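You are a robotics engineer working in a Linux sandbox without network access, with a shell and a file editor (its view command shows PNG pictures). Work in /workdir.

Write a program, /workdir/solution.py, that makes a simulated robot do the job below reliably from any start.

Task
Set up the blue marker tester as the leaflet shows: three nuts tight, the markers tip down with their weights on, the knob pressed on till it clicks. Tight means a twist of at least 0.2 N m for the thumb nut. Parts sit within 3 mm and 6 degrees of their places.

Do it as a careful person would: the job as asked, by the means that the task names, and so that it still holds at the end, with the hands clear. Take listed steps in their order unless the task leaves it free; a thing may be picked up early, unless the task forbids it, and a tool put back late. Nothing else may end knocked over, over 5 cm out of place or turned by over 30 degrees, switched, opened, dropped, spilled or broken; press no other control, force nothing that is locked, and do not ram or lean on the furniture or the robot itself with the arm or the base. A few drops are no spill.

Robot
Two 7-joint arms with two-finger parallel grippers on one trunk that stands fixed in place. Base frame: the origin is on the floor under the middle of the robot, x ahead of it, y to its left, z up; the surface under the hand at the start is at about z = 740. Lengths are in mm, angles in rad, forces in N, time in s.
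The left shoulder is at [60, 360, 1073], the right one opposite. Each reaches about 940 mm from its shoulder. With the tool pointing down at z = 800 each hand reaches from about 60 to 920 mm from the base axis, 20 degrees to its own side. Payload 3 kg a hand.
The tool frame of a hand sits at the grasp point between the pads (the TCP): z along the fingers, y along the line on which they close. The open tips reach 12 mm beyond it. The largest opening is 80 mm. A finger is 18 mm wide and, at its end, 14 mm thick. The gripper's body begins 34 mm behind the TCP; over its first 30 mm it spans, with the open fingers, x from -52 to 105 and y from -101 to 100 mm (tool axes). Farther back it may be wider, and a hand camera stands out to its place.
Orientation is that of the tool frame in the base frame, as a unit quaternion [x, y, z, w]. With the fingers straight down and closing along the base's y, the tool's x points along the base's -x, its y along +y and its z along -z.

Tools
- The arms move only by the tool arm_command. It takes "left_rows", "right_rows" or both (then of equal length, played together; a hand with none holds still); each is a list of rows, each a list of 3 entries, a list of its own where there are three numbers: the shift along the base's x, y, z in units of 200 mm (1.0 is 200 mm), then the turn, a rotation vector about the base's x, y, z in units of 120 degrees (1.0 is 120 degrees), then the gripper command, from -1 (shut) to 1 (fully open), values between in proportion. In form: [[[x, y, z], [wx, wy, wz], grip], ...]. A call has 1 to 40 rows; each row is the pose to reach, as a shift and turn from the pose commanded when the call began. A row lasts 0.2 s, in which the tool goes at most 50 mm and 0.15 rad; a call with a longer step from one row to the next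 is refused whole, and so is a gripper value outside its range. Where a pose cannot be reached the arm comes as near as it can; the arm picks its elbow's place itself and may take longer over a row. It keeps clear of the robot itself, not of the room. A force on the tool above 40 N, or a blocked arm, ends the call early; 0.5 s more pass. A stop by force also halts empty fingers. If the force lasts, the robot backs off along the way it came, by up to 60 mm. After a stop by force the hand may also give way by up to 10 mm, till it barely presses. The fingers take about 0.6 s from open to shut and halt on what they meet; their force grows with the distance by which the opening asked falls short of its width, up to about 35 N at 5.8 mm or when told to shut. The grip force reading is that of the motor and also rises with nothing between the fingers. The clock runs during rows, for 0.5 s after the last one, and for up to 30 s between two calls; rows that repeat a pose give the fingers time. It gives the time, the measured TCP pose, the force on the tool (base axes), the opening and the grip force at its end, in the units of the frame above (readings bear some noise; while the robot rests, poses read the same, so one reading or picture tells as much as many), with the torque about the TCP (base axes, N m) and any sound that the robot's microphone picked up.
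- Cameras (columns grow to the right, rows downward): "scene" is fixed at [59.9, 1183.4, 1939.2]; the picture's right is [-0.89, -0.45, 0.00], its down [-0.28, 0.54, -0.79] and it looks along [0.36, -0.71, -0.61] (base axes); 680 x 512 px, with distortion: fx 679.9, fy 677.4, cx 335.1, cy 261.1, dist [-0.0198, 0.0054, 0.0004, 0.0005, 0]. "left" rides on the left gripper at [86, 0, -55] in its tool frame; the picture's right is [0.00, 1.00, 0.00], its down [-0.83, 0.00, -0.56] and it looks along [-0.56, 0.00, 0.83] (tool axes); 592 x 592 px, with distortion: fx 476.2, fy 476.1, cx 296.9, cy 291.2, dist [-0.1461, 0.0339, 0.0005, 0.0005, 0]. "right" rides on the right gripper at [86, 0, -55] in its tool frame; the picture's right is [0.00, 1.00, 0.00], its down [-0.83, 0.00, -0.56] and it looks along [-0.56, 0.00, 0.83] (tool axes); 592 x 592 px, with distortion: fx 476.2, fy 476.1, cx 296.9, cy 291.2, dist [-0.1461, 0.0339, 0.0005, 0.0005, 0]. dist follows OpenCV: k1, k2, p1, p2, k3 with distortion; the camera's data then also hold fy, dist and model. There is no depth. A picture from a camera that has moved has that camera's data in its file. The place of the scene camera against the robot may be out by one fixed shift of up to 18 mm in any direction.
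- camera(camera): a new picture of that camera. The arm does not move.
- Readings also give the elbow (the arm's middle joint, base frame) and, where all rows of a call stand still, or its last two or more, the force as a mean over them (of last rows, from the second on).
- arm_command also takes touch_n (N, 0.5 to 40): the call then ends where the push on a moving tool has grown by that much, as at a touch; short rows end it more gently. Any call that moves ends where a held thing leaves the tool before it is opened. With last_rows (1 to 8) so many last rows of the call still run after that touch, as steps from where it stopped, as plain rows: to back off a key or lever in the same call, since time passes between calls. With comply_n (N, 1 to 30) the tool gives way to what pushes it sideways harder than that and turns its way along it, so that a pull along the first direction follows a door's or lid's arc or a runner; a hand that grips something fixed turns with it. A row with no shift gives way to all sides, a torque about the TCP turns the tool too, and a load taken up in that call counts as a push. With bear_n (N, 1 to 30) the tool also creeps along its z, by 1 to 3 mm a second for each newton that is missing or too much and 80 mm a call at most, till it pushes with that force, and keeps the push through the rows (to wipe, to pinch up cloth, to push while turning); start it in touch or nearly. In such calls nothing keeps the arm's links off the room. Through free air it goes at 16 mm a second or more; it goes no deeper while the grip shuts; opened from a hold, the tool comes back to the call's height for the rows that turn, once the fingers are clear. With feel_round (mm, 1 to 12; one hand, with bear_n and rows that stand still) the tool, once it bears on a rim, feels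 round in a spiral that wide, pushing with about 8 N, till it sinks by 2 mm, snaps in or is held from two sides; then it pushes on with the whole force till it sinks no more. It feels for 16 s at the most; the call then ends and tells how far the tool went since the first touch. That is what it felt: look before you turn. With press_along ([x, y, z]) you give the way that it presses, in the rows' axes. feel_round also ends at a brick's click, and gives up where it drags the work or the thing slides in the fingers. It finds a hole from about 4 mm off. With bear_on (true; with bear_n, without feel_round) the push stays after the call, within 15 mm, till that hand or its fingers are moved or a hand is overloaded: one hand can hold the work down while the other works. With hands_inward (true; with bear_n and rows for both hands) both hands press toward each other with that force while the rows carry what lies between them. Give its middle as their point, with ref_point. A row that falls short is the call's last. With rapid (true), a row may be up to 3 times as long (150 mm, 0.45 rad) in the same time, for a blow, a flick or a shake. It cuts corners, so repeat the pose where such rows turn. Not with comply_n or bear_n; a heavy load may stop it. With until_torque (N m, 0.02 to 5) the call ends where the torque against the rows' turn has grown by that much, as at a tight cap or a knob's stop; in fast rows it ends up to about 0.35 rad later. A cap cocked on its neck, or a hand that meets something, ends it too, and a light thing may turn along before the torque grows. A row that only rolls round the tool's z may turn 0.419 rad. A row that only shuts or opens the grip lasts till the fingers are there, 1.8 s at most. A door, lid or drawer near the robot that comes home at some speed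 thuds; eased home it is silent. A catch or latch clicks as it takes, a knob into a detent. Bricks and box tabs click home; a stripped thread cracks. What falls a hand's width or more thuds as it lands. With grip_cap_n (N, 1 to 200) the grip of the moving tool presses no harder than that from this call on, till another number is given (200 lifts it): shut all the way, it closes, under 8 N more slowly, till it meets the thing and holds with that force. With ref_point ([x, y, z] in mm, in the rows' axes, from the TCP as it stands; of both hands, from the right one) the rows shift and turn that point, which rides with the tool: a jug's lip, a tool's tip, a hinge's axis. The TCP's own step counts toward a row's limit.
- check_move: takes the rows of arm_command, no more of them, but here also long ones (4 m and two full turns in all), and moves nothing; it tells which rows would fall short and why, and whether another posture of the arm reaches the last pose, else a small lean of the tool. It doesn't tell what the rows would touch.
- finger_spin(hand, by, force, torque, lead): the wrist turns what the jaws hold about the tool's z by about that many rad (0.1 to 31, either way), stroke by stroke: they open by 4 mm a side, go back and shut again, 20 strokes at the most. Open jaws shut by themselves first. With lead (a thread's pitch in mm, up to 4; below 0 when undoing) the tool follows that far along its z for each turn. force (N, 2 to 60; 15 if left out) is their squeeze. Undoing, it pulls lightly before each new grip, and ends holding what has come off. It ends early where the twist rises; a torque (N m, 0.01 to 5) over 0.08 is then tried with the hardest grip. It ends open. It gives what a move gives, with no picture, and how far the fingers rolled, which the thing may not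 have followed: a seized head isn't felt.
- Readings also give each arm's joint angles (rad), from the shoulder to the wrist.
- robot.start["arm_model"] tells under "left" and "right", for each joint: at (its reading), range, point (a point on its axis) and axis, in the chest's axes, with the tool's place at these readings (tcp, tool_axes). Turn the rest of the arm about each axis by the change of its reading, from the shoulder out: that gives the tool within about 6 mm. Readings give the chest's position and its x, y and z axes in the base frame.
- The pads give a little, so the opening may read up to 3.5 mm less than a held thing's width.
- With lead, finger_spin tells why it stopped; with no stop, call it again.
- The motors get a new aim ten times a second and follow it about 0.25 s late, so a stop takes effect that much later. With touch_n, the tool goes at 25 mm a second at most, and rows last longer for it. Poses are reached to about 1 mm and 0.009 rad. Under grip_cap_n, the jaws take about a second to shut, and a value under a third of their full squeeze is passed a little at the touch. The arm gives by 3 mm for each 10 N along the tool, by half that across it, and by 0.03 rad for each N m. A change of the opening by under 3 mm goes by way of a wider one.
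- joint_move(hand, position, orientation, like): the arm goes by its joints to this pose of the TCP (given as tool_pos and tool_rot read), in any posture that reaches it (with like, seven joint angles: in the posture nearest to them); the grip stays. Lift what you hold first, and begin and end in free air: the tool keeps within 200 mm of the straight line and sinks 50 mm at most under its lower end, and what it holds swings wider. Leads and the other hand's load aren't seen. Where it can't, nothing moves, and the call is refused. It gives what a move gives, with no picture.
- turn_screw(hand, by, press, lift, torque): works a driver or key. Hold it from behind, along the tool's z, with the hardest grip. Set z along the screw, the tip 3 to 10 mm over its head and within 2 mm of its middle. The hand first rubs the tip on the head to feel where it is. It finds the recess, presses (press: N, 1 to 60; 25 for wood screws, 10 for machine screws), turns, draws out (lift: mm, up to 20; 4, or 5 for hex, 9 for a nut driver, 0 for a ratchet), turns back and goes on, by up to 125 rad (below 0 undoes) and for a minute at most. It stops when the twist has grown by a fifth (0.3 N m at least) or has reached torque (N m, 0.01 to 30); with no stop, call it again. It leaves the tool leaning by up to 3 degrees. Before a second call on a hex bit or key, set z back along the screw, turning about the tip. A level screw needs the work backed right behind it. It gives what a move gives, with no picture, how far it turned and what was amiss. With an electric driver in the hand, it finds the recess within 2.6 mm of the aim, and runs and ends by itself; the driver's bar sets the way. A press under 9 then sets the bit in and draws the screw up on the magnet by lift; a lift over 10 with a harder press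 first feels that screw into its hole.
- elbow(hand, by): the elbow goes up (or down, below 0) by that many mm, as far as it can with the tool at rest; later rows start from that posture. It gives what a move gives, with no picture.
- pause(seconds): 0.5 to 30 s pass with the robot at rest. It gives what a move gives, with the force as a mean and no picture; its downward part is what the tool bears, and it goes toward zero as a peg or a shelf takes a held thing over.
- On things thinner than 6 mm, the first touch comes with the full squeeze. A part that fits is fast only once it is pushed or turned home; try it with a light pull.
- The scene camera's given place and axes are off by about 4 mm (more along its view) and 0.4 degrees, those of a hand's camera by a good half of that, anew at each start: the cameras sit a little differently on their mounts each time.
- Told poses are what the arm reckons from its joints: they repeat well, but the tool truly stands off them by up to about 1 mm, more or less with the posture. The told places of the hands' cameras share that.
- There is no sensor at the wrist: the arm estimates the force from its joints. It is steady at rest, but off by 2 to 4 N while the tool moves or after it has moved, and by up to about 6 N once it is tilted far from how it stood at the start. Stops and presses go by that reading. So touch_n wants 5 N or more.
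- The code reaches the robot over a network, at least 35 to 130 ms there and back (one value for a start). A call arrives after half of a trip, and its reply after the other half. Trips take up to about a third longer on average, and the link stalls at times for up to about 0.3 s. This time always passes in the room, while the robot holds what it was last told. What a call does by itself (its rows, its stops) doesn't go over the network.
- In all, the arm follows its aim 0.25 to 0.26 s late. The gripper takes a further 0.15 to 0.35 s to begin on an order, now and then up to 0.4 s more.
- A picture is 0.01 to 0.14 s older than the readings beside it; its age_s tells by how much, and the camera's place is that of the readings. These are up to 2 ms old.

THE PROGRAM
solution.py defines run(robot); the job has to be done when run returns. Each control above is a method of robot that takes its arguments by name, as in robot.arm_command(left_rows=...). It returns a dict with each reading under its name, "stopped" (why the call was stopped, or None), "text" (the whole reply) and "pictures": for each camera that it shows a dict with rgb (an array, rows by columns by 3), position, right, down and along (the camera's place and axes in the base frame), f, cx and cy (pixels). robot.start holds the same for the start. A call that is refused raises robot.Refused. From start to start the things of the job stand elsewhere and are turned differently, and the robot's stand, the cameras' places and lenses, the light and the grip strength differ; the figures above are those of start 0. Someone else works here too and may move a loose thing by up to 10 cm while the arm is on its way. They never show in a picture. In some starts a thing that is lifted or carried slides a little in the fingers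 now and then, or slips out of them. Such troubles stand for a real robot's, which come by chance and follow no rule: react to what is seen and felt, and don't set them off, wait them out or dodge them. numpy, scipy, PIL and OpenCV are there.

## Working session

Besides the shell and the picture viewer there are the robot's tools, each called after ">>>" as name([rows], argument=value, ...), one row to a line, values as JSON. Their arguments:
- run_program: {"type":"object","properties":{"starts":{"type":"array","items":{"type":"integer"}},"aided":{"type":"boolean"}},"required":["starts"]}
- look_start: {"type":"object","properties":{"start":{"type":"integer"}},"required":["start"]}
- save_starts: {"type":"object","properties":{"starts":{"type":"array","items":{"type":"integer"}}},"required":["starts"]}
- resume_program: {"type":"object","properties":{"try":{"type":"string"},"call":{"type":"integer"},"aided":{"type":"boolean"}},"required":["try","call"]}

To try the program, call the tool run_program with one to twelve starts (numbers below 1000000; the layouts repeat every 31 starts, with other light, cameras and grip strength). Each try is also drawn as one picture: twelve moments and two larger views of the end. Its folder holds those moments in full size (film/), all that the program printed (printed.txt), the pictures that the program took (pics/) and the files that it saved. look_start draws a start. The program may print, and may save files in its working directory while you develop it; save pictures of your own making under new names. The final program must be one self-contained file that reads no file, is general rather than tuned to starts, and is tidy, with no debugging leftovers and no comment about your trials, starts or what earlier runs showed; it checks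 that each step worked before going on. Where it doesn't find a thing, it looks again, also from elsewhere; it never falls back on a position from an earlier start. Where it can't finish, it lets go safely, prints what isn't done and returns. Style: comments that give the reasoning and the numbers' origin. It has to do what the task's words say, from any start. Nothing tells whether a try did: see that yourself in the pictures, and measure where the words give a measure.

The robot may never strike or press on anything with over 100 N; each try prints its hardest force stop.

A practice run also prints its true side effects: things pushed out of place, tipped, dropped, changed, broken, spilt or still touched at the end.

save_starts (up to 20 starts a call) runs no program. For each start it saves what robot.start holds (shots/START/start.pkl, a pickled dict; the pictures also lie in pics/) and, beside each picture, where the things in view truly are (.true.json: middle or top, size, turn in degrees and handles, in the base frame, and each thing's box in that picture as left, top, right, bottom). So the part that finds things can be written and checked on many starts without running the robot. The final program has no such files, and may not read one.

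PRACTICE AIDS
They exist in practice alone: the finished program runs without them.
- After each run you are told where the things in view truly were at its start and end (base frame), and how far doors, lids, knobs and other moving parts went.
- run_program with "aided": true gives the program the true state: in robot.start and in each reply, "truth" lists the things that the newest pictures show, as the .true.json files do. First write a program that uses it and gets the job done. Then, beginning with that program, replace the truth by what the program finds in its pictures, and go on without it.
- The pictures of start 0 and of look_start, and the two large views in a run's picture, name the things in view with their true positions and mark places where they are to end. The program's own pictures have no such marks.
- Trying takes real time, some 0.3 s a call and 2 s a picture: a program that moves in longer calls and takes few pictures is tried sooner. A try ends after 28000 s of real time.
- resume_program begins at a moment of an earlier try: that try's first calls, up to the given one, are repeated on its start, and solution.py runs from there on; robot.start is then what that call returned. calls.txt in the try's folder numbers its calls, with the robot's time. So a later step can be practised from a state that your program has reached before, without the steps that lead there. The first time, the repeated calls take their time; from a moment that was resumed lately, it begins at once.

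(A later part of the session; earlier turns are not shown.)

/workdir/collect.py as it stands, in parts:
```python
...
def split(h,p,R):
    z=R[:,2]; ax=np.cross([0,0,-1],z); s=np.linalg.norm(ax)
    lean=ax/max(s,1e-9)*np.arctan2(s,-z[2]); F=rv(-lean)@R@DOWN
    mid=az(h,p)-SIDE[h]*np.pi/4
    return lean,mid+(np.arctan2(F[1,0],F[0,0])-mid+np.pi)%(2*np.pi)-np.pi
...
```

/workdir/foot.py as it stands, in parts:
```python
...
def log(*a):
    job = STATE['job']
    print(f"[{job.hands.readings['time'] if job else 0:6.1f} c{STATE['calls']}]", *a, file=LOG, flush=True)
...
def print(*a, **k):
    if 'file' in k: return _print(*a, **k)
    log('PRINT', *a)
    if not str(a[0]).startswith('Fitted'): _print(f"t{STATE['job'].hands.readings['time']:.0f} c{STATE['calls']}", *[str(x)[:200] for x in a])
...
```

```bash
cd /workdir && cat > /tmp/a7.py <<'E'
import re,sys,glob,numpy as np
np.set_printoptions(precision=1,suppress=True,linewidth=200)
for f in sorted(glob.glob('/workdir/runs/03[78]_start*/log.txt')):
    L=open(f).read().split('\n')
    for i,l in enumerate(L):
        if 'levering:' in l:
            take=[x for x in L[:i] if 'TAKE weight' in x][-1]
            yaw=float(take.split('yaw')[-1]); pitch=re.search(r'pitch (\S+)',take).group(1); h=re.search(r' at \[(.*?)\]',take).group(1).split()[-1]
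            g=re.search(r' g(\d+)',L[i+1]).group(1)
            T=np.array(eval(re.search(r'(\[\[.*\]\])',l).group(1)))
            sh=next(np.array(re.search(r'short: \w+ \[(.*?)\]',x).group(1).split(),float) for x in L[i:] if 'short:' in x)
            ex=next(x for x in L[i:] if 'examine: weight' in x)
            m=re.search(r'was \[(.*?)\].*seen \[(.*?)\] T(\S+)',ex)
            if not m: print(f[14:25],'lost',h,pitch,g); continue
            w=(np.array(m.group(2).split(),float)-np.array(m.group(1).split(),float))[:2]
            d=w-sh[:2]; a=np.radians(yaw); x=np.array([np.cos(a),np.sin(a)]); y=np.array([-x[1],x[0]])
            if np.linalg.norm(d)>1.3: print(f[14:25],'h',h,'pitch',pitch,'g',g,'rel',sh,'w',w,'moved pad %.1f closing %.1f'%(d@x,d@y),'T',m.group(3))
E
python /tmp/a7.py
```

```text
037_start12 h 5.3 pitch -3 g 43 rel [-1.6  0.6  0.5] w [-2.1 -2. ] moved pad -2.6 closing -0.2 T 1.0
037_start12 h 17.4 pitch -10 g 43 rel [-2.2 -1.   1.1] w [-3.5 -1.8] moved pad -1.4 closing 0.5 T 1.2
037_start12 h 16.9 pitch -6 g 43 rel [-1.9 -0.3  1.6] w [-3.4 -1.5] moved pad -1.5 closing 1.1 T 1.4
037_start12 h 16. pitch 0 g 43 rel [-1.3 -0.4  1.5] w [ 1.9 -3. ] moved pad -1.1 closing -4.0 T 1.3
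037_start12 h 16.9 pitch -6 g 43 rel [-1.6 -1.1  1.6] w [-3.5 -0.8] moved pad -0.5 closing 1.9 T 1.2
037_start12 h 5.3 pitch -3 g 43 rel [-2.3 -0.9  1.4] w [ 1.9 -3.4] moved pad -3.9 closing -3.0 T 1.3
037_start12 h 16.9 pitch -6 g 43 rel [-1.9 -1.1  1.2] w [-0.3 -3.1] moved pad -1.2 closing -2.3 T 0.5
037_start12 h 5.3 pitch -3 g 43 rel [-1.7  0.   1.8] w [ 2.2 -3.2] moved pad -4.1 closing -2.9 T 1.3
037_start12 h 5.7 pitch -6 g 43 rel [-1.2 -1.4  1. ] w [-2.2 -2.4] moved pad -1.4 closing 0.4 T 0.3
037_start12 h 5.3 pitch -3 g 43 rel [-1.6 -0.   1.3] w [ 3.5 -2. ] moved pad -3.8 closing -4.0 T 1.7
037_start12 h 16.5 pitch -3 g 43 rel [-1.7 -0.2  0.7] w [2.1 0.6] moved pad 1.8 closing -3.5 T 1.1
037_start13 h 12.8 pitch 0 g 21 rel [1.4 1.9 1.2] w [-0.6  3. ] moved pad -0.3 closing 2.3 T 1.3
037_start18 h 5.7 pitch -6 g 39 rel [-1.5  0.5  1.7] w [-2.2 -1.3] moved pad -1.8 closing 0.7 T 0.9
037_start18 h 4.8 pitch 0 g 40 rel [-2.1  0.2  1.5] w [-3.4 -1.5] moved pad -2.1 closing 0.3 T 0.6
037_start18 h 16. pitch 0 g 40 rel [-2.  -0.2  1.6] w [-3.7 -2. ] moved pad -2.3 closing 0.9 T 1.1
037_start18 h 16.5 pitch -3 g 40 rel [-1.8 -1.1  1.3] w [-2.9 -2.2] moved pad -1.5 closing 0.4 T 0.6
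037_start18 h 16. pitch 0 g 40 rel [-1.4 -1.   1.4] w [-3.2 -1.9] moved pad -1.5 closing 1.3 T 0.7
037_start18 h 16.5 pitch -3 g 40 rel [-1.1 -1.   1. ] w [-3.6 -1.7] moved pad -2.1 closing 1.5 T 1.2
037_start18 h 16. pitch 0 g 41 rel [-2.  -0.9  1.8] w [-3.1 -2.3] moved pad -1.6 closing 0.7 T 0.8
037_start18 h 16.5 pitch -3 g 40 rel [-1.8 -0.4  1.7] w [-3.1 -2.6] moved pad -2.5 closing -0.3 T 1.4
037_start18 h 16. pitch 0 g 40 rel [-1.5 -1.5  0.6] w [-3.1 -1.4] moved pad -0.3 closing 1.6 T 0.9
037_start18 h 16. pitch 0 g 40 rel [-1.6 -1.   1.3] w [-3.7 -2. ] moved pad -1.7 closing 1.5 T 0.6
037_start18 h 16. pitch 0 g 40 rel [-1.6 -0.9  1.2] w [-2.9 -3.6] moved pad -3.0 closing 0.1 T 0.9
037_start18 h 16. pitch 0 g 40 rel [-2.1 -1.   1.3] w [-3.2 -2.5] moved pad -1.6 closing 0.9 T 1.4
037_start18 h 9.7 pitch -6 g 40 rel [-1.6  0.2  1.8] w [-3.7 -3.2] moved pad -4.0 closing 0.1 T 1.9
037_start18 h 16. pitch 0 g 40 rel [-2.1  0.5  1.4] w [-2.7 -1.4] moved pad -2.0 closing 0.3 T 0.8
037_start7/ h 4.8 pitch 0 g 24 rel [-0.7  1.9  0.6] w [-1.9 -0.9] moved pad -3.0 closing 0.1 T 1.1
037_start7/ h 5.7 pitch -6 g 24 rel [0.3 2.  1.6] w [ 1.2 -2. ] moved pad -3.9 closing 1.2 T 1.2
037_start7/ h 16. pitch 0 g 24 rel [ 2.2 -1.   1.2] w [ 1.  -2.1] moved pad -1.5 closing 0.7 T 0.6
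038_start37 h 5.7 pitch -6 g 32 rel [-2.1 -0.8  1.6] w [0.3 3.5] moved pad 4.9 closing 0.1 T 2.1
038_start37 h 4.8 pitch 0 g 32 rel [-1.3 -1.9  1. ] w [-1.1 -0.5] moved pad 1.4 closing -0.0 T 0.8
038_start37 h 4.8 pitch 0 g 32 rel [ 0.2 -2.5  2. ] w [ 1.4 -1.9] moved pad 1.1 closing -0.7 T 1.1
038_start37 h 5.7 pitch -6 g 33 rel [-1.3 -1.3  1.8] w [-0.6  0.6] moved pad 1.9 closing -0.7 T 0.8
038_start39 h 16. pitch 0 g 33 rel [-2.5 -0.7  1.4] w [-1.4  2.2] moved pad 3.1 closing 0.1 T 1.3
038_start39 h 16. pitch 0 g 33 rel [1.9 2.8 1.1] w [2.  4.2] moved pad 1.3 closing 0.4 T 3.3
038_start39 h 5.3 pitch 3 g 33 rel [-2.1 -1.2  1. ] w [1.9 2.8] moved pad 5.5 closing -1.5 T 1.9
038_start39 h 16. pitch 0 g 33 rel [-0.3 -1.9  1.6] w [1.9 3.2] moved pad 5.6 closing -0.1 T 2.2
038_start39 h 5.3 pitch -3 g 34 rel [ 0.6 -2.1  1.2] w [-3.7  1.9] moved pad 5.6 closing 1.7 T 2.1
038_start39 h 9.3 pitch 3 g 33 rel [-2.1 -1.8  1.2] w [-1.6 -0.5] moved pad 1.4 closing 0.2 T 0.4
038_start39 h 9.3 pitch -3 g 33 rel [-0.5 -2.4  1. ] w [-3.4  1.4] moved pad 4.8 closing -0.1 T 1.8
038_start39 h 16. pitch 0 g 33 rel [ 1.2 -1.9  1.5] w [2.1 0. ] moved pad 2.1 closing 0.2 T 1.1
038_start42 h 15.5 pitch -25 g 27 rel [-1.7  1.3  1.2] w [-4.1  2.2] moved pad -2.3 closing -1.1 T 0.2
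038_start42 h 9.3 pitch -3 g 27 rel [-2.8 -0.4  1.4] w [-4.   0.8] moved pad 1.6 closing 0.4 T 3.0
038_start51 h 12.8 pitch 0 g 34 rel [-1.7  2.4  1.2] w [-2.7  1.5] moved pad -1.0 closing 0.9 T 2.2
038_start51 h 4.8 pitch 0 g 34 rel [ 0.3 -2.8  1.8] w [1.7 1.2] moved pad 4.0 closing -1.4 T 2.3
038_start57 h 4.8 pitch 0 g 24 rel [-0.5 -2.2  1.3] w [1.5 3.1] moved pad 5.7 closing 0.1 T 3.2
038_start57 h 4.8 pitch 0 g 23 rel [-0.5 -2.9  2. ] w [2.8 3. ] moved pad 6.7 closing -0.8 T 2.9
038_start57 h 4.8 pitch 0 g 23 rel [-0.9 -2.2  1.6] w [2.5 2.7] moved pad 6.0 closing 0.2 T 2.5
038_start57 h 16. pitch 0 g 23 rel [-1.3 -3.1  1. ] w [ 0.1 -2.4] moved pad 1.2 closing -1.0 T 0.5
038_start57 h 4.8 pitch 0 g 23 rel [-0.6  2.   0.8] w [-0.8  3.6] moved pad 1.6 closing 0.2 T 1.7
038_start57 h 4.8 pitch 0 g 23 rel [ 0.5 -2.3  1.2] w [-3.   1.1] moved pad 3.4 closing 3.5 T 1.7
038_start58 h 4.8 pitch 0 g 43 rel [-0.9  1.7  0.8] w [0.7 1.3] moved pad -1.0 closing -1.3 T 1.6
038_start58 h 9.7 pitch -6 g 42 rel [-1.4 -1.9  1.8] w [-0.4 -2.9] moved pad -0.4 closing -1.4 T 0.7
038_start58 h 5.3 pitch -3 g 43 rel [-1.8  1.7  1. ] w [-1.9  3.8] moved pad 2.0 closing -0.7 T 3.1
038_start58 h 4.8 pitch 0 g 43 rel [ 2.2 -1.   0.9] w [0.  2.1] moved pad 3.7 closing 0.9 T 2.3
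038_start58 h 4.8 pitch 0 g 43 rel [ 0.6 -2.6  1.4] w [ 2.7 -1.8] moved pad -0.6 closing -2.2 T 0.5
038_start58 h 4.8 pitch 0 g 44 rel [ 2.  -0.4  1.8] w [ 3.4 -0.1] moved pad -0.2 closing -1.4 T 1.2
038_start58 h 5.3 pitch -3 g 43 rel [-1.6 -0.4  0.5] w [ 1.1 -3.6] moved pad -1.9 closing -3.7 T 0.9
038_start58 h 5.3 pitch -3 g 43 rel [-2.2  0.8  1.5] w [-0.9  0.3] moved pad -1.0 closing -1.0 T 2.4
038_start59 h 5.3 pitch -3 g 44 rel [-1.8 -1.5  1. ] w [-5.6 -2.6] moved pad -0.9 closing -3.8 T 0.5
038_start59 h 5.3 pitch -3 g 44 rel [-1.2 -1.1  1.7] w [-2.  0.] moved pad 0.6 closing 1.2 T 1.2
038_start59 h 5.3 pitch -3 g 44 rel [-0.8 -1.4  1.6] w [-2.5  1.1] moved pad 3.0 closing -0.2 T 1.8
038_start9/ h 17.4 pitch -10 g 42 rel [-1.7 -1.   0.9] w [-0.7 -3.3] moved pad 2.5 closing -0.3 T 1.9
038_start9/ h 7.2 pitch -20 g 43 rel [-2.3 -1.5  1.8] w [-3.3 -5.5] moved pad 3.8 closing -1.5 T 2.5
038_start9/ lost 4.8 0 42
038_start95 h 4.8 pitch 0 g 40 rel [-1.2  2.1  1.2] w [-3.1 -0.2] moved pad -1.0 closing 2.8 T 2.1
038_start95 h 4.8 pitch 0 g 40 rel [-1.8  2.1  1.6] w [-3.2 -2. ] moved pad -4.3 closing -0.8 T 0.8
038_start95 h 4.8 pitch 0 g 40 rel [ 0.1 -2.1  1.6] w [ 0.1 -3.9] moved pad -1.6 closing -0.9 T 0.7
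038_start95 h 4.8 pitch 0 g 40 rel [-0.3 -2.6  1.7] w [-1.4 -3.6] moved pad -1.0 closing 1.1 T 0.9
```

```bash
cd /workdir && cat > /tmp/a8.py <<'E'
import re,sys,glob,numpy as np
np.set_printoptions(precision=1,suppress=True,linewidth=200)
def G(l):
    parts=l.split('G c')[1].split('|'); out=[]
    for p in parts[1:]:
        v=[float(x) for x in re.findall(r'[+-]\d+\.\d',p)]; out.append((np.array(v[:2]),np.array(v[2:4])))
    return out
R=[]
for f in sorted(glob.glob('/workdir/runs/038_start*/log.txt')):
    L=open(f).read().split('\n')
    for i,l in enumerate(L):
        if 'levering:' in l:
            k=['left','middle','right'].index([x for x in L[:i] if 'STEP the' in x][-1].split()[-2])
            T=np.array(eval(re.search(r'(\[\[.*\]\])',l).group(1)))
            P=[];j=i+1
            while len(P)<5 and j<len(L):
                m=re.search(r' p\[(.*?)\]',L[j])
                if L[j].startswith('      .') and m: P.append(eval(m.group(1)))
                m=re.search(r'short: \w+ \[(.*?)\]',L[j])
                if m: sh=np.array(m.group(1).split(),float)
                j+=1
            P=np.array(P); P=(P-(P[3]-sh))[:,:2]
            after=[x for x in L[i:] if 'PRINT G c' in x]
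            if not after: continue
            b=G([x for x in L[:i] if 'PRINT G c' in x][-1])[k]; a=G(after[0])[k]; g=T[0,:2]
            if len(a[1]): R.append((f[18:25],b[0]-g,P-g,a[0]-g,a[1]-g,len(b[1])>0))
def sim(t,P,L,K):
    for p in P:
        r=p+K*t; n=np.linalg.norm(r)
        if n>L: t=t-r/n*(n-L)/K
    return t
for K in (0.74,1.06):
    print(K,[(L,round(float(np.median([np.linalg.norm(sim(t,P,L,K)-a) for _,t,P,a,w,_ in R])),2)) for L in (2,2.3,2.6,2.9,3.2,3.5,3.8,5)])
for n,t,P,a,w,redo in R:
    print(n,'R' if redo else 'F','tip',t,'lever',P[1],'end',P[3],'-> easy',sim(t,P,2.45,.74),'hard',sim(t,P,3.8,1.06),'| got',a,'w',w,'L %.1f'%np.linalg.norm(w+.74*a))
E
python /tmp/a8.py
```

```text
0.74 [(2, 1.45), (2.3, 1.2), (2.6, 0.91), (2.9, 0.83), (3.2, 0.81), (3.5, 0.73), (3.8, 0.71), (5, 0.81)]
1.06 [(2, 1.31), (2.3, 1.15), (2.6, 0.97), (2.9, 0.81), (3.2, 0.87), (3.5, 0.75), (3.8, 0.72), (5, 0.81)]
start37 F tip [-1.4 -0.2] lever [-2.  1.] end [-2.5 -1.1] -> easy [0.4 0. ] hard [-1.  -0.1] | got [-0.7 -1. ] w [-0.9  3. ] L 2.7
start37 F tip [-0. -0.] lever [2.8 2.1] end [-1.5 -2.2] -> easy [-0.   0.4] hard [-0. -0.] | got [-0.2 -0.6] w [-2.1 -1.3] L 2.9
start37 F tip [ 0.3 -0.7] lever [2.  1.8] end [ 0.1 -2.8] -> easy [0.1 0.6] hard [ 0.3 -0.7] | got [-0.6  0.8] w [ 0.8 -2.6] L 2.1
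start37 R tip [-0.7 -1.1] lever [-0.7 -1.9] end [-1.7 -1.7] -> easy [0. 0.] hard [-0.7 -1.1] | got [-0.7 -0.8] w [-1.9 -0.7] L 2.8
start39 F tip [-1.7 -0. ] lever [-2.2 -0.1] end [-2.2  0.1] -> easy [ 0. -0.] hard [-1.3 -0. ] | got [-1.6 -0.1] w [3.4 0.9] L 2.4
start39 F tip [-0.2 -0.1] lever [3.5 1.5] end [-2.8 -0.7] -> easy [ 0.6 -0. ] hard [-0.2 -0.1] | got [0.5 0.3] w [-2.9 -1.2] L 2.7
start39 F tip [0. 1.] lever [3.  0.9] end [-1.1  2.8] -> easy [-0.3 -0.9] hard [0.1 0.8] | got [ 0. -1.] w [-1.3  2.4] L 2.0
start39 R tip [-1.6 -0.2] lever [-1.5  0.3] end [-2.8 -0.8] -> easy [0.6 0.3] hard [-0.8  0. ] | got [-1.3 -0.5] w [0.4 2.8] L 2.6
start39 R tip [0.5 0.2] lever [-1. -3.] end [1.7 2.7] -> easy [-0.5 -0.9] hard [0.5 0.2] | got [-0.1 -2.6] w [2.1 3.8] L 2.8
start39 R tip [-1.3 -0.5] lever [-1.9 -0.7] end [-2.4 -1.3] -> easy [0.3 0.2] hard [-1.  -0.4] | got [-1.1 -0.9] w [2.  2.8] L 2.4
start39 R tip [-0.1 -2.6] lever [-0.6 -1.3] end [-0.5 -2. ] -> easy [ 0.3 -0.5] hard [ 0.1 -1.6] | got [-0.3 -1.8] w [2.2 2.8] L 2.5
start39 R tip [ 0.1 -1.1] lever [ 1.4 -1.3] end [ 0.5 -2.2] -> easy [-0.2 -0.1] hard [ 0.1 -1.1] | got [ 0.  -1.4] w [-3.4  1.3] L 3.4
start39 R tip [-1.1 -0.9] lever [-1.6 -1.1] end [-2.4 -1.9] -> easy [0.7 0.5] hard [-0.5 -0.5] | got [-0.9 -0.5] w [-2.2  0.1] L 2.8
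start39 R tip [-0.3 -1.8] lever [-0.9 -2.4] end [-0.8 -2.1] -> easy [0.3 0.1] hard [-0.1 -1.2] | got [-0.5 -1.3] w [ 1.5 -0.6] L 2.0
start39 R tip [ 0.  -1.4] lever [ 1.1 -2.3] end [-0.6 -2.5] -> easy [-0.3  0.3] hard [ 0.  -1.1] | got [ 0.4 -1.2] w [-3.3  0.9] L 2.9
start39 R tip [ 0.5 -1.2] lever [ 1.3 -2.1] end [ 1.2 -2. ] -> easy [-0.1 -0.1] hard [ 0.5 -1.2] | got [ 0.1 -1. ] w [ 2.2 -0.4] L 2.5
start41 F tip [-1.2  1. ] lever [-2.2  0.8] end [-1.4  1.9] -> easy [0.2 0.1] hard [-1.   0.9] | got [0. 0.] w [-1.7  1.9] L 2.6
start41 F tip [-0.7  0.2] lever [-0.5 -2.7] end [-2.1  2. ] -> easy [ 0.5 -0.4] hard [-0.7  0.2] | got [0.1 0.1] w [-2.2  1.7] L 2.8
start41 F tip [-0.9  0.7] lever [-1.6 -0.8] end [-1.3  1.5] -> easy [-0.5  0.3] hard [-0.9  0.7] | got [-0.8  0.7] w [-2.   1.1] L 3.1
start42 F tip [-0.6  0.1] lever [ 3.4 -2. ] end [-2.5  0.7] -> easy [0.3 0.1] hard [-0.6  0.1] | got [-1.   0.3] w [-2.6  0.7] L 3.6
start42 F tip [-1.2  0.3] lever [-1.2  0.1] end [-1.9  1.4] -> easy [-0.1 -0.3] hard [-1.2  0.3] | got [-0.4  0.3] w [-2.3  1.6] L 3.2
start42 F tip [ 0.3 -1. ] lever [-0.9 -1.9] end [ 1.4 -3.3] -> easy [-0.5  1.4] hard [ 0.  -0.3] | got [-0.3 -0.2] w [ 1.6 -2.4] L 2.8
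start42 R tip [-0.3 -0.2] lever [ 3.1 -0.5] end [-2.8 -0.3] -> easy [0.5 0.1] hard [-0.3 -0.2] | got [ 2.1 -0.7] w [-3.8  0.4] L 2.2
start42 R tip [ 2.1 -0.7] lever [ 1.4 -1.2] end [ 1.8 -0.6] -> easy [0.8 0. ] hard [ 1.7 -0.5] | got [ 0.3 -0.5] w [ 1.9 -0.1] L 2.2
start48 F tip [-1.2 -0.8] lever [-3.1  0.6] end [-1.6 -1.3] -> easy [ 0.9 -0.8] hard [-0.7 -0.8] | got [ 1.1 -1. ] w [-2.8 -1.1] L 2.7
start48 F tip [-0.1 -0.1] lever [-2.1  2.8] end [ 0.5 -2.7] -> easy [0.3 0.5] hard [-0.1 -0.1] | got [ 0.  -0.3] w [ 0.  -2.6] L 2.9
start48 F tip [ 0.1 -1.1] lever [-1.1 -1.9] end [ 1.5 -2.6] -> easy [-0.3  0.7] hard [-0.  -0.8] | got [-0.2 -0.7] w [ 1.1 -2.5] L 3.2
start48 R tip [ 1.1 -1.1] lever [ 1.9 -1.7] end [ 1.1 -2.2] -> easy [-0.2  0.1] hard [ 0.8 -0.8] | got [-0.6 -0.5] w [ 0.6 -1.8] L 2.1
start51 F tip [-1.3  0.7] lever [-2.4 -0.2] end [-1.9  2.8] -> easy [ 0.8 -0.9] hard [-0.7  0. ] | got [ 0.7 -1.6] w [-2.2  2.2] L 1.9
start51 F tip [-0.2  0.8] lever [-1.6 -1.9] end [-0.5  2.8] -> easy [ 0.  -0.5] hard [-0.2  0.8] | got [ 0.3 -0. ] w [-0.3  2.9] L 2.8
start51 F tip [0.1 1.2] lever [-1.7  2.3] end [0.3 2.7] -> easy [ 0.6 -0.6] hard [0.1 1. ] | got [ 0.1 -2.3] w [0.2 3.4] L 1.7
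start51 R tip [ 0.  -2.3] lever [-0.5 -2. ] end [ 0.4 -2.4] -> easy [0.1 0. ] hard [ 0.  -1.3] | got [ 0.  -1.7] w [1.9 1.9] L 2.0
start51 R tip [ 0.7 -1.7] lever [ 1.4 -2.1] end [ 0.1 -2.3] -> easy [-0.2 -0.1] hard [ 0.4 -1.2] | got [ 0.5 -0.7] w [-0.3 -2.4] L 2.8
start57 F tip [1.  0.7] lever [2.3 1.1] end [1.3 1.6] -> easy [-0.2  0.1] hard [1.  0.7] | got [-0.9 -1.3] w [1.9 2.3] L 1.8
start57 F tip [0.1 1. ] lever [-2.3  1. ] end [1.3 2.7] -> easy [-0.3 -0.8] hard [0.  0.7] | got [-1.  -1.7] w [1.2 3.3] L 2.2
start57 F tip [0.1 1.2] lever [-1.4  0.8] end [1.1 2.3] -> easy [-0.4 -0.1] hard [0.1 1.2] | got [-0.1 -0.3] w [0.4 2.3] L 2.2
start57 R tip [-0.9 -1.6] lever [-2.4 -1.1] end [-0.1 -1.9] -> easy [ 0.6 -0.5] hard [-0.5 -1.3] | got [-0.9 -1.8] w [1.5 2.9] L 1.7
start57 R tip [-0.9 -1.2] lever [-2.3 -0. ] end [-0.6 -1.7] -> easy [-0.  -0.8] hard [-0.9 -1.2] | got [-1. -1.] w [2.5 0.3] L 1.8
start57 R tip [-0.9 -1.8] lever [-2.4 -1.1] end [-0.1 -2.6] -> easy [0.5 0.2] hard [-0.4 -1.1] | got [-1.2 -1.4] w [3.  2.6] L 2.7
start57 R tip [-1.1 -1.4] lever [-1.6 -1.6] end [-0.4 -1.9] -> easy [-0.1 -0.3] hard [-0.9 -1.1] | got [-1.5 -1.6] w [2.7 2.2] L 1.9
start57 R tip [-1.5 -1.6] lever [-2.3 -1.4] end [-0.8 -2.8] -> easy [0.8 1. ] hard [-0.3 -0.3] | got [-1.2 -0.2] w [ 0.  -2.7] L 3.0
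start57 R tip [-1.2 -0.2] lever [-1.3 -1.8] end [-0.1  2.3] -> easy [-0.7  0.1] hard [-1.2 -0.2] | got [-0.5 -1.5] w [-0.6  3.1] L 2.2
start57 R tip [-0.5 -1.5] lever [-2.5 -1.6] end [ 1. -2.] -> easy [0.6 0.4] hard [-0.1 -1.1] | got [ 0.6 -1.1] w [-2.7  0.6] L 2.3
start58 F tip [-0.9  0.9] lever [0.4 2.2] end [-1.3  1.8] -> easy [-0.5  0. ] hard [-0.9  0.9] | got [-0.8 -0.3] w [0.6 2.4] L 2.1
start58 F tip [-0.4 -1. ] lever [ 1.5 -2.4] end [-1.5 -1.8] -> easy [-0.5  0.4] hard [-0.4 -1. ] | got [-1.1  0.9] w [ 0.2 -2.8] L 2.3
start58 F tip [-1.   1.4] lever [-1.8  1.4] end [-1.4  2.4] -> easy [ 0.4 -0.3] hard [-0.6  0.8] | got [ 0.5 -0.6] w [-1.5  2.3] L 2.1
start58 R tip [-1.1  0.9] lever [-1.3  1.5] end [-1.9  1.8] -> easy [ 0.2 -0.3] hard [-0.8  0.6] | got [ 1.2 -2.3] w [-3.2  4.4] L 3.6
start58 R tip [ 0.5 -0.6] lever [-3.7 -0.4] end [ 2.3 -0.9] -> easy [0.  0.3] hard [ 0.5 -0.6] | got [ 0.7 -0.6] w [-1.4  2.6] L 2.3
start58 R tip [ 1.2 -2.4] lever [ 1.1 -1.4] end [ 0.5 -2.5] -> easy [0.  0.2] hard [ 0.6 -1. ] | got [ 0.1 -0.6] w [ 1.3 -1.8] L 2.7
start58 R tip [ 0.7 -0.6] lever [-1.3 -2.5] end [ 2.1 -0.4] -> easy [0.3 0.2] hard [ 0.7 -0.6] | got [ 0.2 -0.8] w [2.2 0.5] L 2.4
start58 R tip [-0.7 -0.3] lever [ 2.  -1.4] end [-2.1 -0.3] -> easy [-0.5 -0.3] hard [-0.7 -0.3] | got [-1.4  0.2] w [-0.3 -2.9] L 3.1
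start58 R tip [-1.3  0.2] lever [-2.7 -0. ] end [-2.6  0.9] -> easy [0.4 0.1] hard [-1.   0.2] | got [ 0.6 -0.8] w [-2.7  0.8] L 2.2
start59 F tip [-0.9 -0.5] lever [-2.7  0.7] end [-2.1 -1.9] -> easy [ 0.8 -0. ] hard [-0.8 -0.5] | got [3.5 2.8] w [-6.8 -5. ] L 5.1
start59 F tip [-0.1  0.1] lever [1.9 3.4] end [-1.3 -1.7] -> easy [-0.1 -0.3] hard [-0.1  0. ] | got [-0.3 -0.6] w [-1.7 -1.7] L 2.9
start59 F tip [-0.1 -0.5] lever [1.3 3.2] end [-0.5 -2.3] -> easy [-0.1 -0. ] hard [-0.1 -0.5] | got [-0.3 -0.4] w [-1.3 -2.4] L 3.2
start59 R tip [3.5 2.7] lever [1.  1.7] end [2.5 1.7] -> easy [-0.6 -0.6] hard [0.6 0.4] | got [-0.6 -0.5] w [1.7 2.1] L 2.2
start59 R tip [-0.6 -0.5] lever [0.1 2.6] end [-1.5 -1.6] -> easy [-0.3 -0.2] hard [-0.6 -0.5] | got [-0.6 -1.2] w [-2.2 -0.5] L 2.9
start59 R tip [-0.6 -0.7] lever [-1.5  2.2] end [-1.  -1.9] -> easy [-0.2 -0.4] hard [-0.6 -0.7] | got [ 0.2 -0.6] w [-3.2  0.6] L 3.1
start59 R tip [ 0.2 -0.6] lever [2.2 2. ] end [-0.5 -2.3] -> easy [-0.1 -0. ] hard [ 0.2 -0.6] | got [-0.3 -0.7] w [-0.4 -2.3] L 2.8
start9/ F tip [-0.7 -0.6] lever [ 0.9 -1.9] end [-2.8 -0.8] -> easy [ 0.6 -0.1] hard [-0.7 -0.6] | got [-0.3 -0.2] w [-2.8 -1.3] L 3.4
start9/ F tip [-0.5 -0.8] lever [ 1.4 -1.9] end [-1.8 -0.9] -> easy [-0.3 -0.2] hard [-0.5 -0.8] | got [-0.3  1.4] w [-1.2 -3.4] L 2.8
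start9/ F tip [-0.8 -0.8] lever [-1.2 -2.7] end [-2.3 -1.4] -> easy [0.  0.8] hard [-0.7 -0.5] | got [0.5 2.2] w [-3.5 -5. ] L 4.6
start95 F tip [-0.7  0.3] lever [-1.7 -2.8] end [-0.9  2.2] -> easy [0.4 0.1] hard [-0.7  0.3] | got [0.4 0.1] w [-3.3  0.6] L 3.1
start95 F tip [-0.7  0.2] lever [-0.6 -3.7] end [-1.6  2.2] -> easy [ 0.7 -0. ] hard [-0.7  0.2] | got [-0.5  0.7] w [-2.8 -0.7] L 3.2
start95 F tip [-0.2 -0.9] lever [-2.2  1. ] end [ 0.2 -2. ] -> easy [-0.2 -0.6] hard [-0.2 -0.9] | got [-0.5 -0.8] w [ 0.3 -2.8] L 3.3
start95 R tip [0.4 0.2] lever [-3.1 -2.1] end [1.7 1.4] -> easy [0.4 0.1] hard [0.4 0.2] | got [-0.2  0.2] w [1.2 1.9] L 2.3
start95 R tip [-0.5  0.8] lever [-2.5 -1. ] end [0.1 1.7] -> easy [0.1 0.9] hard [-0.5  0.8] | got [-0.7  0.1] w [0.1 1.7] L 1.8
start95 R tip [-0.4 -0.7] lever [-1.3  2.6] end [-0.1 -2.4] -> easy [-0.2 -0. ] hard [-0.4 -0.7] | got [-0.3 -0.9] w [-1.4 -2.4] L 3.5
start95 R tip [-0.4 -0.9] lever [-2.2  0.7] end [-0.2 -2.8] -> easy [-0.2  0.5] hard [-0.4 -0.9] | got [-0.2 -0.7] w [-0.4 -2.8] L 3.4
start95 R tip [-0.1 -0.7] lever [-3.4  1.1] end [ 1.8 -2. ] -> easy [-0.1  0.5] hard [-0.1 -0.7] | got [ 0.3 -0.6] w [ 1.5 -1.8] L 2.8
```

```bash
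cd /workdir; ls; wc -l src/*; cat src/s9_job*
```

```text
bak
big.pkl
build.sh
collect.py
dev.py
dv.py
foot.py
lib0.py
lib1.py
mounts0.pkl
pics
runs
shots
solution.py
src
start0
tab.py
v
worlds.pkl
   196 src/s1_shapes.py
   203 src/s2_vision.py
   173 src/s3_kit.py
   148 src/s4_world.py
   224 src/s5_search.py
   470 src/s6_plan.py
   214 src/s7_arm.py
   280 src/s8_scene.py
   383 src/s9_job.py
  2291 total


# ---------------------------------------------------------------- the job

# The survey: where the left and the right camera go, from the tester's middle, and the hands' yaw and
# pitch. From 400 mm over the mat each place is seen twice or more; the last two stops look straight
# down into the gap behind the tester.
SURVEY = (((-270, 400), (-270, 20), 0, 18), ((-270, 200), (-270, -200), 0, 18),
          ((-90, 170), (-70, -220), 0, 15), ((-70, 400), (-90, 20), 0, 15),
          ((110, 380), (110, 20), 180, 34), ((110, 170), (110, -190), 180, 34))
SURVEY_SHIFTS = (0, 0), (-25, -50), (20, 50), (-40, 20), (10, -90)  # so that no survey repeats the last
HOVER = 18      # mm over a mouth from which the camera sees past the held part
TIGHT = 0.2     # N m, as the task asks
NEARLY_OFF = 2.7  # mm: the 3 that are allowed, less what the pictures may err
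MOST_FAILURES = 8  # of one step


class Job:
    def __init__(self, robot):
        self.hands, self.scene, self.steps = Hands(robot), Scene(), leaflet()
        self.surveys, self.exact = 0, False

    @property
    def undone(self):
        return [step for step in self.steps if not step.thing]

    def work(self):
        """Whatever goes wrong, the answer is the same: empty the hands, look at everything again, go on."""
        while self.undone and self.undone[0].failures < MOST_FAILURES:
            try:
                self.empty_hands()
                self.survey()
                # What can't be got out early may come free once more parts are off the table.
                for thing in self.scene.urgent(self.undone) if self.undone[0].failures < MOST_FAILURES / 2 else ():
                    self.get_out(thing)
                for step in self.undone:
                    self.perform(step)
                self.exact = self.inspect()
            except Trouble as trouble:
                print(f'Looking again: {trouble}.')
                for step in self.undone[:1]:
                    step.failures += 1

    def empty_hands(self):
        """Sets down what is held, and lifts both hands clear."""
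        for arm in self.hands.arms.values():
            if arm.thing:
                arm.look_past_load()
                self.set_down(arm, self.scene.parking_place(arm))
            elif not arm.opening:
                arm.let_go()
            arm.park(self.scene.room())

    def finish(self):
        """Leaves the hands empty and clear. What can't be taken to a bare place is lowered where it is."""
        for attempt in range(4):
            with contextlib.suppress(Trouble):
                for arm in self.hands.arms.values():
                    if arm.thing and attempt > 1:
                        arm.feel(arm.pose, arm.pose.at_height(TABLE))
                        arm.let_go()
                return self.empty_hands()

    # ---- looking

    def rough_centre(self):
        """The tester is the one large blue thing in the first pictures."""
        if self.scene.tester:
            return self.scene.tester.pose.p[:2]
        views = [View(picture, Pose(picture['position'], np.array([picture[axis] for axis in ('right', 'down', 'along')]).T),
                      colour_cast([picture])) for picture in self.hands.robot.start['pictures'].values()]
        return footprint_matches(TESTER, *blue_maps(views), range(-45, 45, 5))[0].p[:2]

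    def survey(self):
        centre = self.rough_centre() + SURVEY_SHIFTS[self.surveys % len(SURVEY_SHIFTS)]
        self.surveys += 1
        shots = {arm: [] for arm in self.hands.arms.values()}
        for *places, yaw, pitch in SURVEY:
            paths = {arm: arm.leg(arm.pose, looking_from(arm.side, np.r_[centre + at, TABLE + 400], yaw, pitch), opening=80)
                     for arm, at in zip(shots, places)}
            stop = self.hands.drive({arm: rows + rows[-1:] * 2 for arm, rows in paths.items()})
            if stop:
                raise Trouble(f'an arm met something: {stop}')
            for arm in shots:
                shots[arm].append(arm.picture())
        for arm in shots:
            if not arm.mount:
                pictures = [picture for picture, _, _ in shots[arm]]
                arm.mount, arm.cast = true_mount(pictures[:3], arm.width)[0], colour_cast(pictures)
        self.scene.take_stock([arm.view(*shot) for arm in shots for shot in shots[arm]])

    def examine(self, arm, thing, tool, opening=None, reach=9):
        """Looks at a thing from close by, and gives its pose or None. If it isn't as expected, or
        leans on something, a second picture from another side decides."""
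        scene, views = self.scene.less(arm.thing), []
        room, relief = scene.room(), scene.relief(thing)
        top = thing.pose.p + max(thing.skin(4)[:, 2].max() - thing.pose.p[2] - 20, 0) * UP
        while len(views) < 2:
            arm.travel(room, vantage(room, relief, arm.side, tool, opening or arm.width, top, views, arm.bulk), opening)
            views.append(arm.look_past_load() if arm.thing else arm.look())
            seen = scene.find_again(thing, views, reach)
            if seen and agree(thing.kind, seen, thing.pose, 4) and not leans(seen):
                break
        return seen

    def follow(self, arm, thing, tool, reach=9):
        """Notes where a thing that was just moved has come to."""
        seen = self.examine(arm, thing, tool, reach=reach)
        if not seen:
            raise self.lose(thing)
        thing.pose = seen

    def lose(self, thing):
        self.scene.things.remove(thing)
        self.scene.ghosts.append(thing)
        return Trouble(f'the {thing.kind.name} is not where it was')

    def gauge(self):
        """Looks at the markers from three sides, from so low that their tips show under the bar."""
        scene, centre = self.scene, self.scene.tester.pose([*GUIDES[1], 70])
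        room, views = scene.room(), []
        arm = self.hands.use(nearer_side(centre), room)
        for yaw in -48, 0, 48:
            arm.travel(room, looking_from(arm.side, centre + about_z(yaw) @ [-170, 0, 165], yaw, -14), 80)
            views.append(arm.look())
        unseen = scene.gauge(views)
        for step in self.steps[-3:]:
            if step.thing in unseen:
                step.undo()
                raise Trouble(f'{step.title} is not on its marker')

    def inspect(self):
        """The plays of bar, bush and marker add up at the weights, and if these sit right, so does all
        that is under them. One that is nearly 3 mm off is set anew. Tells whether all are within that."""
        for tries_left in range(6, -1, -1):
            self.gauge()
            offs = {step: np.linalg.norm(step.thing.pose.p - self.scene.goal(step).p) for step in self.steps[-3:]}
            astray = [step for step, off in offs.items() if off > NEARLY_OFF]
            if not astray or not tries_left:
                return max(offs.values()) < 3
            for step in astray:
                step.undo()
                self.perform(step, anew=True)

    # ---- moving parts

    def take(self, thing, plan):
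        """Grips a thing and gives the arm; gives None if it lies otherwise than the plan has it."""
        scene, kind = self.scene, thing.kind
        arm = self.hands.use(plan.side, scene.room())
        seen = self.examine(arm, thing, plan.pick, plan.opening)
        if not seen:
            # A part that a new survey has found again at a doubtful place is tried by touch.
            if not haunted(scene.ghosts, kind, thing.pose):
                raise self.lose(thing)
            seen = thing.pose
        moved, same = change(kind, thing.pose, seen), agree(kind, seen, thing.pose, 6)
        thing.pose, pick, room = seen, moved @ plan.pick, scene.room(thing)
        if not same or room.sinking(arm.side, pick.p[None], pick.R[None], kind.width, plan.opening)[0, 0] > 0.5:
            return None
        barred, thing.barred = thing.barred, (*thing.barred, (plan.side, plan.grasp.pitch))
        arm.travel(scene.room(), pick.shifted(18 * approach(pick.R) + 10 * UP), plan.opening)
        if arm.land(room, pick) > 3:
            raise Trouble(f'the fingers met something at the {kind.name}')
        arm.set_fingers(0)
        if not arm.grips(kind):
            raise self.lose(thing)
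        # The pads centre the part between them and square it up.
        arm.thing, arm.grasp, arm.source, thing.barred = thing, plan.grasp, moved @ plan.source, barred
        arm.held = Pose(arm.pose.inverse()(seen.p) * [1, 0, 1], plan.grasp.tool.R.T)
        arm.move(arm.pose.shifted(18 * approach(pick.R)), 8)
        return arm

    def set_down(self, arm, target):
        thing = arm.thing
        if arm.land(self.scene.room(thing), arm.carrying(target), beyond=3) > 12:
            # Till the next survey, a twin of the part stands in for whatever is there.
            self.scene.things.append(Thing(thing.kind, target))
            raise Trouble(f'the place meant for the {thing.kind.name} is taken')
        thing.pose = target if target is arm.source else at_rest(thing.kind, arm.load)
        thing.lodged, thing.barred = False, ()
        arm.let_go()

    def set_aside(self, thing, plan):
        if arm := self.take(thing, plan):
            self.set_down(arm, plan.target)
            thing.moves += 1
            self.follow(arm, thing, arm.pose.shifted(-20 * UP))

    def rake(self, thing, marker, plan):
        """Draws a part out with a marker, stroke by stroke, till a hand can get at it with room to spare."""
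        arm = self.take(marker, plan)
        if not arm:
            return
        scene, lender = self.scene.less(marker), next((step for step in self.steps if step.thing is marker), None)
        if lender:
            lender.undo()
        rake = functools.partial(Rake, scene.relief(thing), arm.side)
        stroke = rake(arm.held, thing).plan()
        for _ in range(20):
            if not stroke:
                break
            self.follow(arm, thing, stroke[1].shifted(40 * UP), reach=24)
            aside, task = self.scene.plan_aside(thing), rake(arm.held, thing)
            stroke = None if aside and (aside.picking < 7 or task.arrived) else task.plan()
            if stroke:
                start, end, place = stroke
                arm.travel(scene.room(), start.shifted(38 * UP))
                if not arm.feel(arm.pose, start):
                    arm.feel(start, end)
                    thing.pose, thing.barred = at_rest(thing.kind, Pose([*place, 0], thing.pose.R)), ()
                # Backing off first keeps the marker from dragging the part up with it.
                back = arm.pose.shifted(2 * unit(start.p - end.p))
                arm.feel(arm.pose, back, back.shifted(38 * UP), force=2 * TOUCH)
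        arm.look_past_load()
        if lender:
            self.insert(arm, lender, arm.source)
            self.perform(lender)
        else:
            self.set_down(arm, arm.source)

    def make_way(self, thing):
        """Sets aside the thing or the next one that is in its way. Raking is better than laying markers down.
        If all of these are fitted, one that bears no weight yet is borrowed."""
        found = self.scene.next_aside(thing)
        markers = self.scene.loose(MARKER) or [
            step.thing for step, load in zip(self.steps[-6:-3], self.steps[-3:]) if step.thing and not load.thing]
        if (not found or found[0].kind is MARKER or len(thing.barred) > 1) and (tool := self.scene.choose_rake(thing, markers)):
            self.rake(thing, *tool)
        elif found:
            self.set_aside(*found)
        else:
            thing.barred = ()
            raise Trouble(f'no way to get at the {thing.kind.name}')

    def get_out(self, thing):
        moves = thing.moves
        for _ in range(10):
            if thing.moves == moves:
                self.make_way(thing)

    def fetch(self, step):
        """Gets the step's part into a hand, in a grasp with which it can be fitted."""
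        for _ in range(14):
            thing, plan = self.scene.choose(step)
            if not thing:
                raise Trouble(f'no {step.kind.name} is to be seen')
            if not plan:
                self.make_way(thing)
            elif arm := self.take(thing, plan):
                return arm, plan
        raise Trouble(f'no grasp suits the {step.kind.name}')

    # ---- fitting parts

    def perform(self, step, anew=False):
        if step is self.steps[-3] and not anew:
            self.gauge()
        thing = None if anew else next(self.parts_for_goal(step), None)
        if not thing:
            arm, plan = self.fetch(step)
            thing = arm.thing
            self.insert(arm, step, plan.target)
        if step.kind is NUT:
            self.check(self.tighten(step, thing), step, thing, 0)
        if step.kind is not WEIGHT:
            thing.pose = self.scene.goal(step)
        thing.fitted, step.thing = True, thing
        print(f'Fitted {step.title}.')

    def parts_for_goal(self, step):
        """After trouble, the part may be at its place already."""
        for thing in self.scene.parts_for(step):
            off = thing.pose.p - self.scene.goal(step).p
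            if np.hypot(*off[:2]) < 5 and -3 < off[2] < step.left_over + 2.5 and (self.hands.clicked or step.kind is not KNOB):
                yield thing

    def aim(self, arm, step, room):
        """From the hover, gives the tool poses that have the part upright at the mouth and at the goal."""
        for _ in range(3):
            goal, mouth = self.scene.sight(step, arm.look_past_load(), arm.thing)
            upright = change(step.kind, arm.load, goal) @ arm.load
            entry = arm.carrying(Pose(mouth - step.kind.bottom * UP, upright.R))
            length, angle = sweep(arm.side, arm.pose, entry.shifted(HOVER * UP))
            if length < 5 and angle < 0.05:
                break
            arm.travel(room, entry.shifted(HOVER * UP))
        return entry, arm.carrying(upright).shifted(step.left_over * UP)

    def insert(self, arm, step, target):
        """Lowers the part by touch. Once it is 5 mm in, it is steered to its place on the tester: parts with
        play would else add their errors up. If it stops short, the hand feels round for the way in."""
        thing, room = arm.thing, self.scene.room(arm.thing)
        arm.travel(room, arm.carrying(target).shifted((step.depth - step.left_over + HOVER) * UP))
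        for attempt in range(3):
            entry, home = self.aim(arm, step, room)
            thing.pose, thing.lodged = self.scene.goal(step).shifted(step.left_over * UP), True
            arm.move(entry.shifted(4 * UP), 8)
            inside = entry.shifted(-min(5, step.depth - step.left_over) * UP)
            if inside.p[2] < home.p[2] + 8:
                arm.feel(arm.pose, inside, home, home.shifted(-4 * UP), force=TOUCH + 6 * (step.kind is KNOB))
            elif not arm.feel(arm.pose, inside, home.shifted(3 * UP)):
                # Each call starts from the measured pose, so each halt takes out the arm's error.
                for shift in self.levering(step) if step.kind is WEIGHT else [-4 * UP]:
                    arm.feel(arm.pose, home.shifted(shift))
            if self.short(arm, step, home) and attempt:
                arm.play([(arm.pose, 0)] * 2, bear_n=12 + 10 * (step.kind is KNOB), feel_round=4, press_along=[0, 0, -1])
                arm.feel(arm.pose, arm.pose.at_height(home.p[2] - 4))
            if not self.short(arm, step, home):
                arm.let_go()
                return self.check(arm, step, thing, step.left_over)
            arm.move(entry.shifted(HOVER * UP), 8)
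        raise Trouble(f"{step.title} doesn't go home")

    def levering(self, step):
        """Where a weight goes from its place, just above its seat, so that its marker ends up leaning least
        far. It levers the tip 0.9 mm off the guide, toward the side on which the bar's own play leaves room.
        Then it tips the marker to that same side, far enough to take the bush along."""
        goal = self.scene.goal(step).p
        bar = next(other.thing for other in self.steps if other.kind is BAR)
        marker = next(other.thing for other in self.steps if other.kind is MARKER and other.at == step.at)
        guide = (bar.pose([0, step.at[1], 0]) - goal) * [1, 1, 0]
        tip = (marker.pose(MARKER.bottom * UP) - goal) * [1, 1, 0] - guide
        side = unit(tip - 2 * guide)
        lever = -LEAN * unit(0.9 * side - tip) - LEVER * 0.9 * side
        return [guide + shift + 1.2 * UP for shift in (0, lever, 0, (LEAN - 0.25) * side)]

    def short(self, arm, step, home):
        if step.kind is KNOB:
            return not self.hands.clicked
        return arm.pose.p[2] - home.p[2] > (1.8 if step.kind is NUT else 3)

    def check(self, arm, step, thing, height):
        """Looks whether the part, now let go, sits where it should."""
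        goal = thing.pose = self.scene.goal(step).shifted(height * UP)
        self.follow(arm, thing, arm.pose.shifted(-20 * UP))
        if not agree(step.kind, thing.pose, goal, 7 if step.kind is WEIGHT else 4, 6):
            raise Trouble(f"{step.title} doesn't sit right")

    def tighten(self, step, nut):
        """Turns a nut down stroke by stroke, within the angle in which the hand has room."""
        side, start, degrees = plan_strokes(self.scene.room(nut), self.scene.goal(step))
        if not degrees:
            raise Trouble(f'no room to turn {step.title}')
        arm, wide = self.hands.use(side, self.scene.room()), NUT.width + RELEASE
        seen = self.examine(arm, nut, start, wide)
        if not seen:
            raise self.lose(nut)
        start = start.shifted((seen.p - self.scene.goal(step).p) * [1, 1, 0])
        arm.travel(self.scene.room(), start.shifted(28 * UP), wide)
        if arm.land(self.scene.room(nut), start) > 3:
            raise Trouble(f'the fingers met something at {step.title}')
        arm.set_fingers(0)
        if not arm.grips(NUT):
            raise Trouble(f'{step.title} is not on its thread')
        # All but the last tenth of a turn of the thread runs free.
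        stroke, free = np.radians(degrees), 2 * np.pi * (step.left_over / PITCH - 0.1)
        if seen.p[2] > self.scene.goal(step).p[2] + step.left_over / 2:
            strokes = int(free / stroke) + 1
            arm.run_down(free / strokes, strokes)
        # The torque that is asked must be met twice, since one reading may be wrong. Two more strokes
        # then add a margin, as far as the pads hold.
        met = 0
        for _ in range(int(free / min(stroke, np.pi / 2)) + 4):
            met += arm.twist(min(stroke, np.pi / 2), TIGHT)
            if met == 2:
                for _ in range(2):
                    arm.twist(min(stroke, 1.1), TIGHT + 0.15)
                arm.let_go()
                return arm
        raise Trouble(f"{step.title} doesn't get tight")


def run(robot):
    job = Job(robot)
    try:
        job.work()
    finally:
        job.finish()
        if job.undone:
            print('Not done: ' + ', '.join(step.title for step in job.undone) + '.')
        else:
            print('The tester is set up.' if job.exact else 'All is fitted, but a weight may be over 3 mm off its place.')
```

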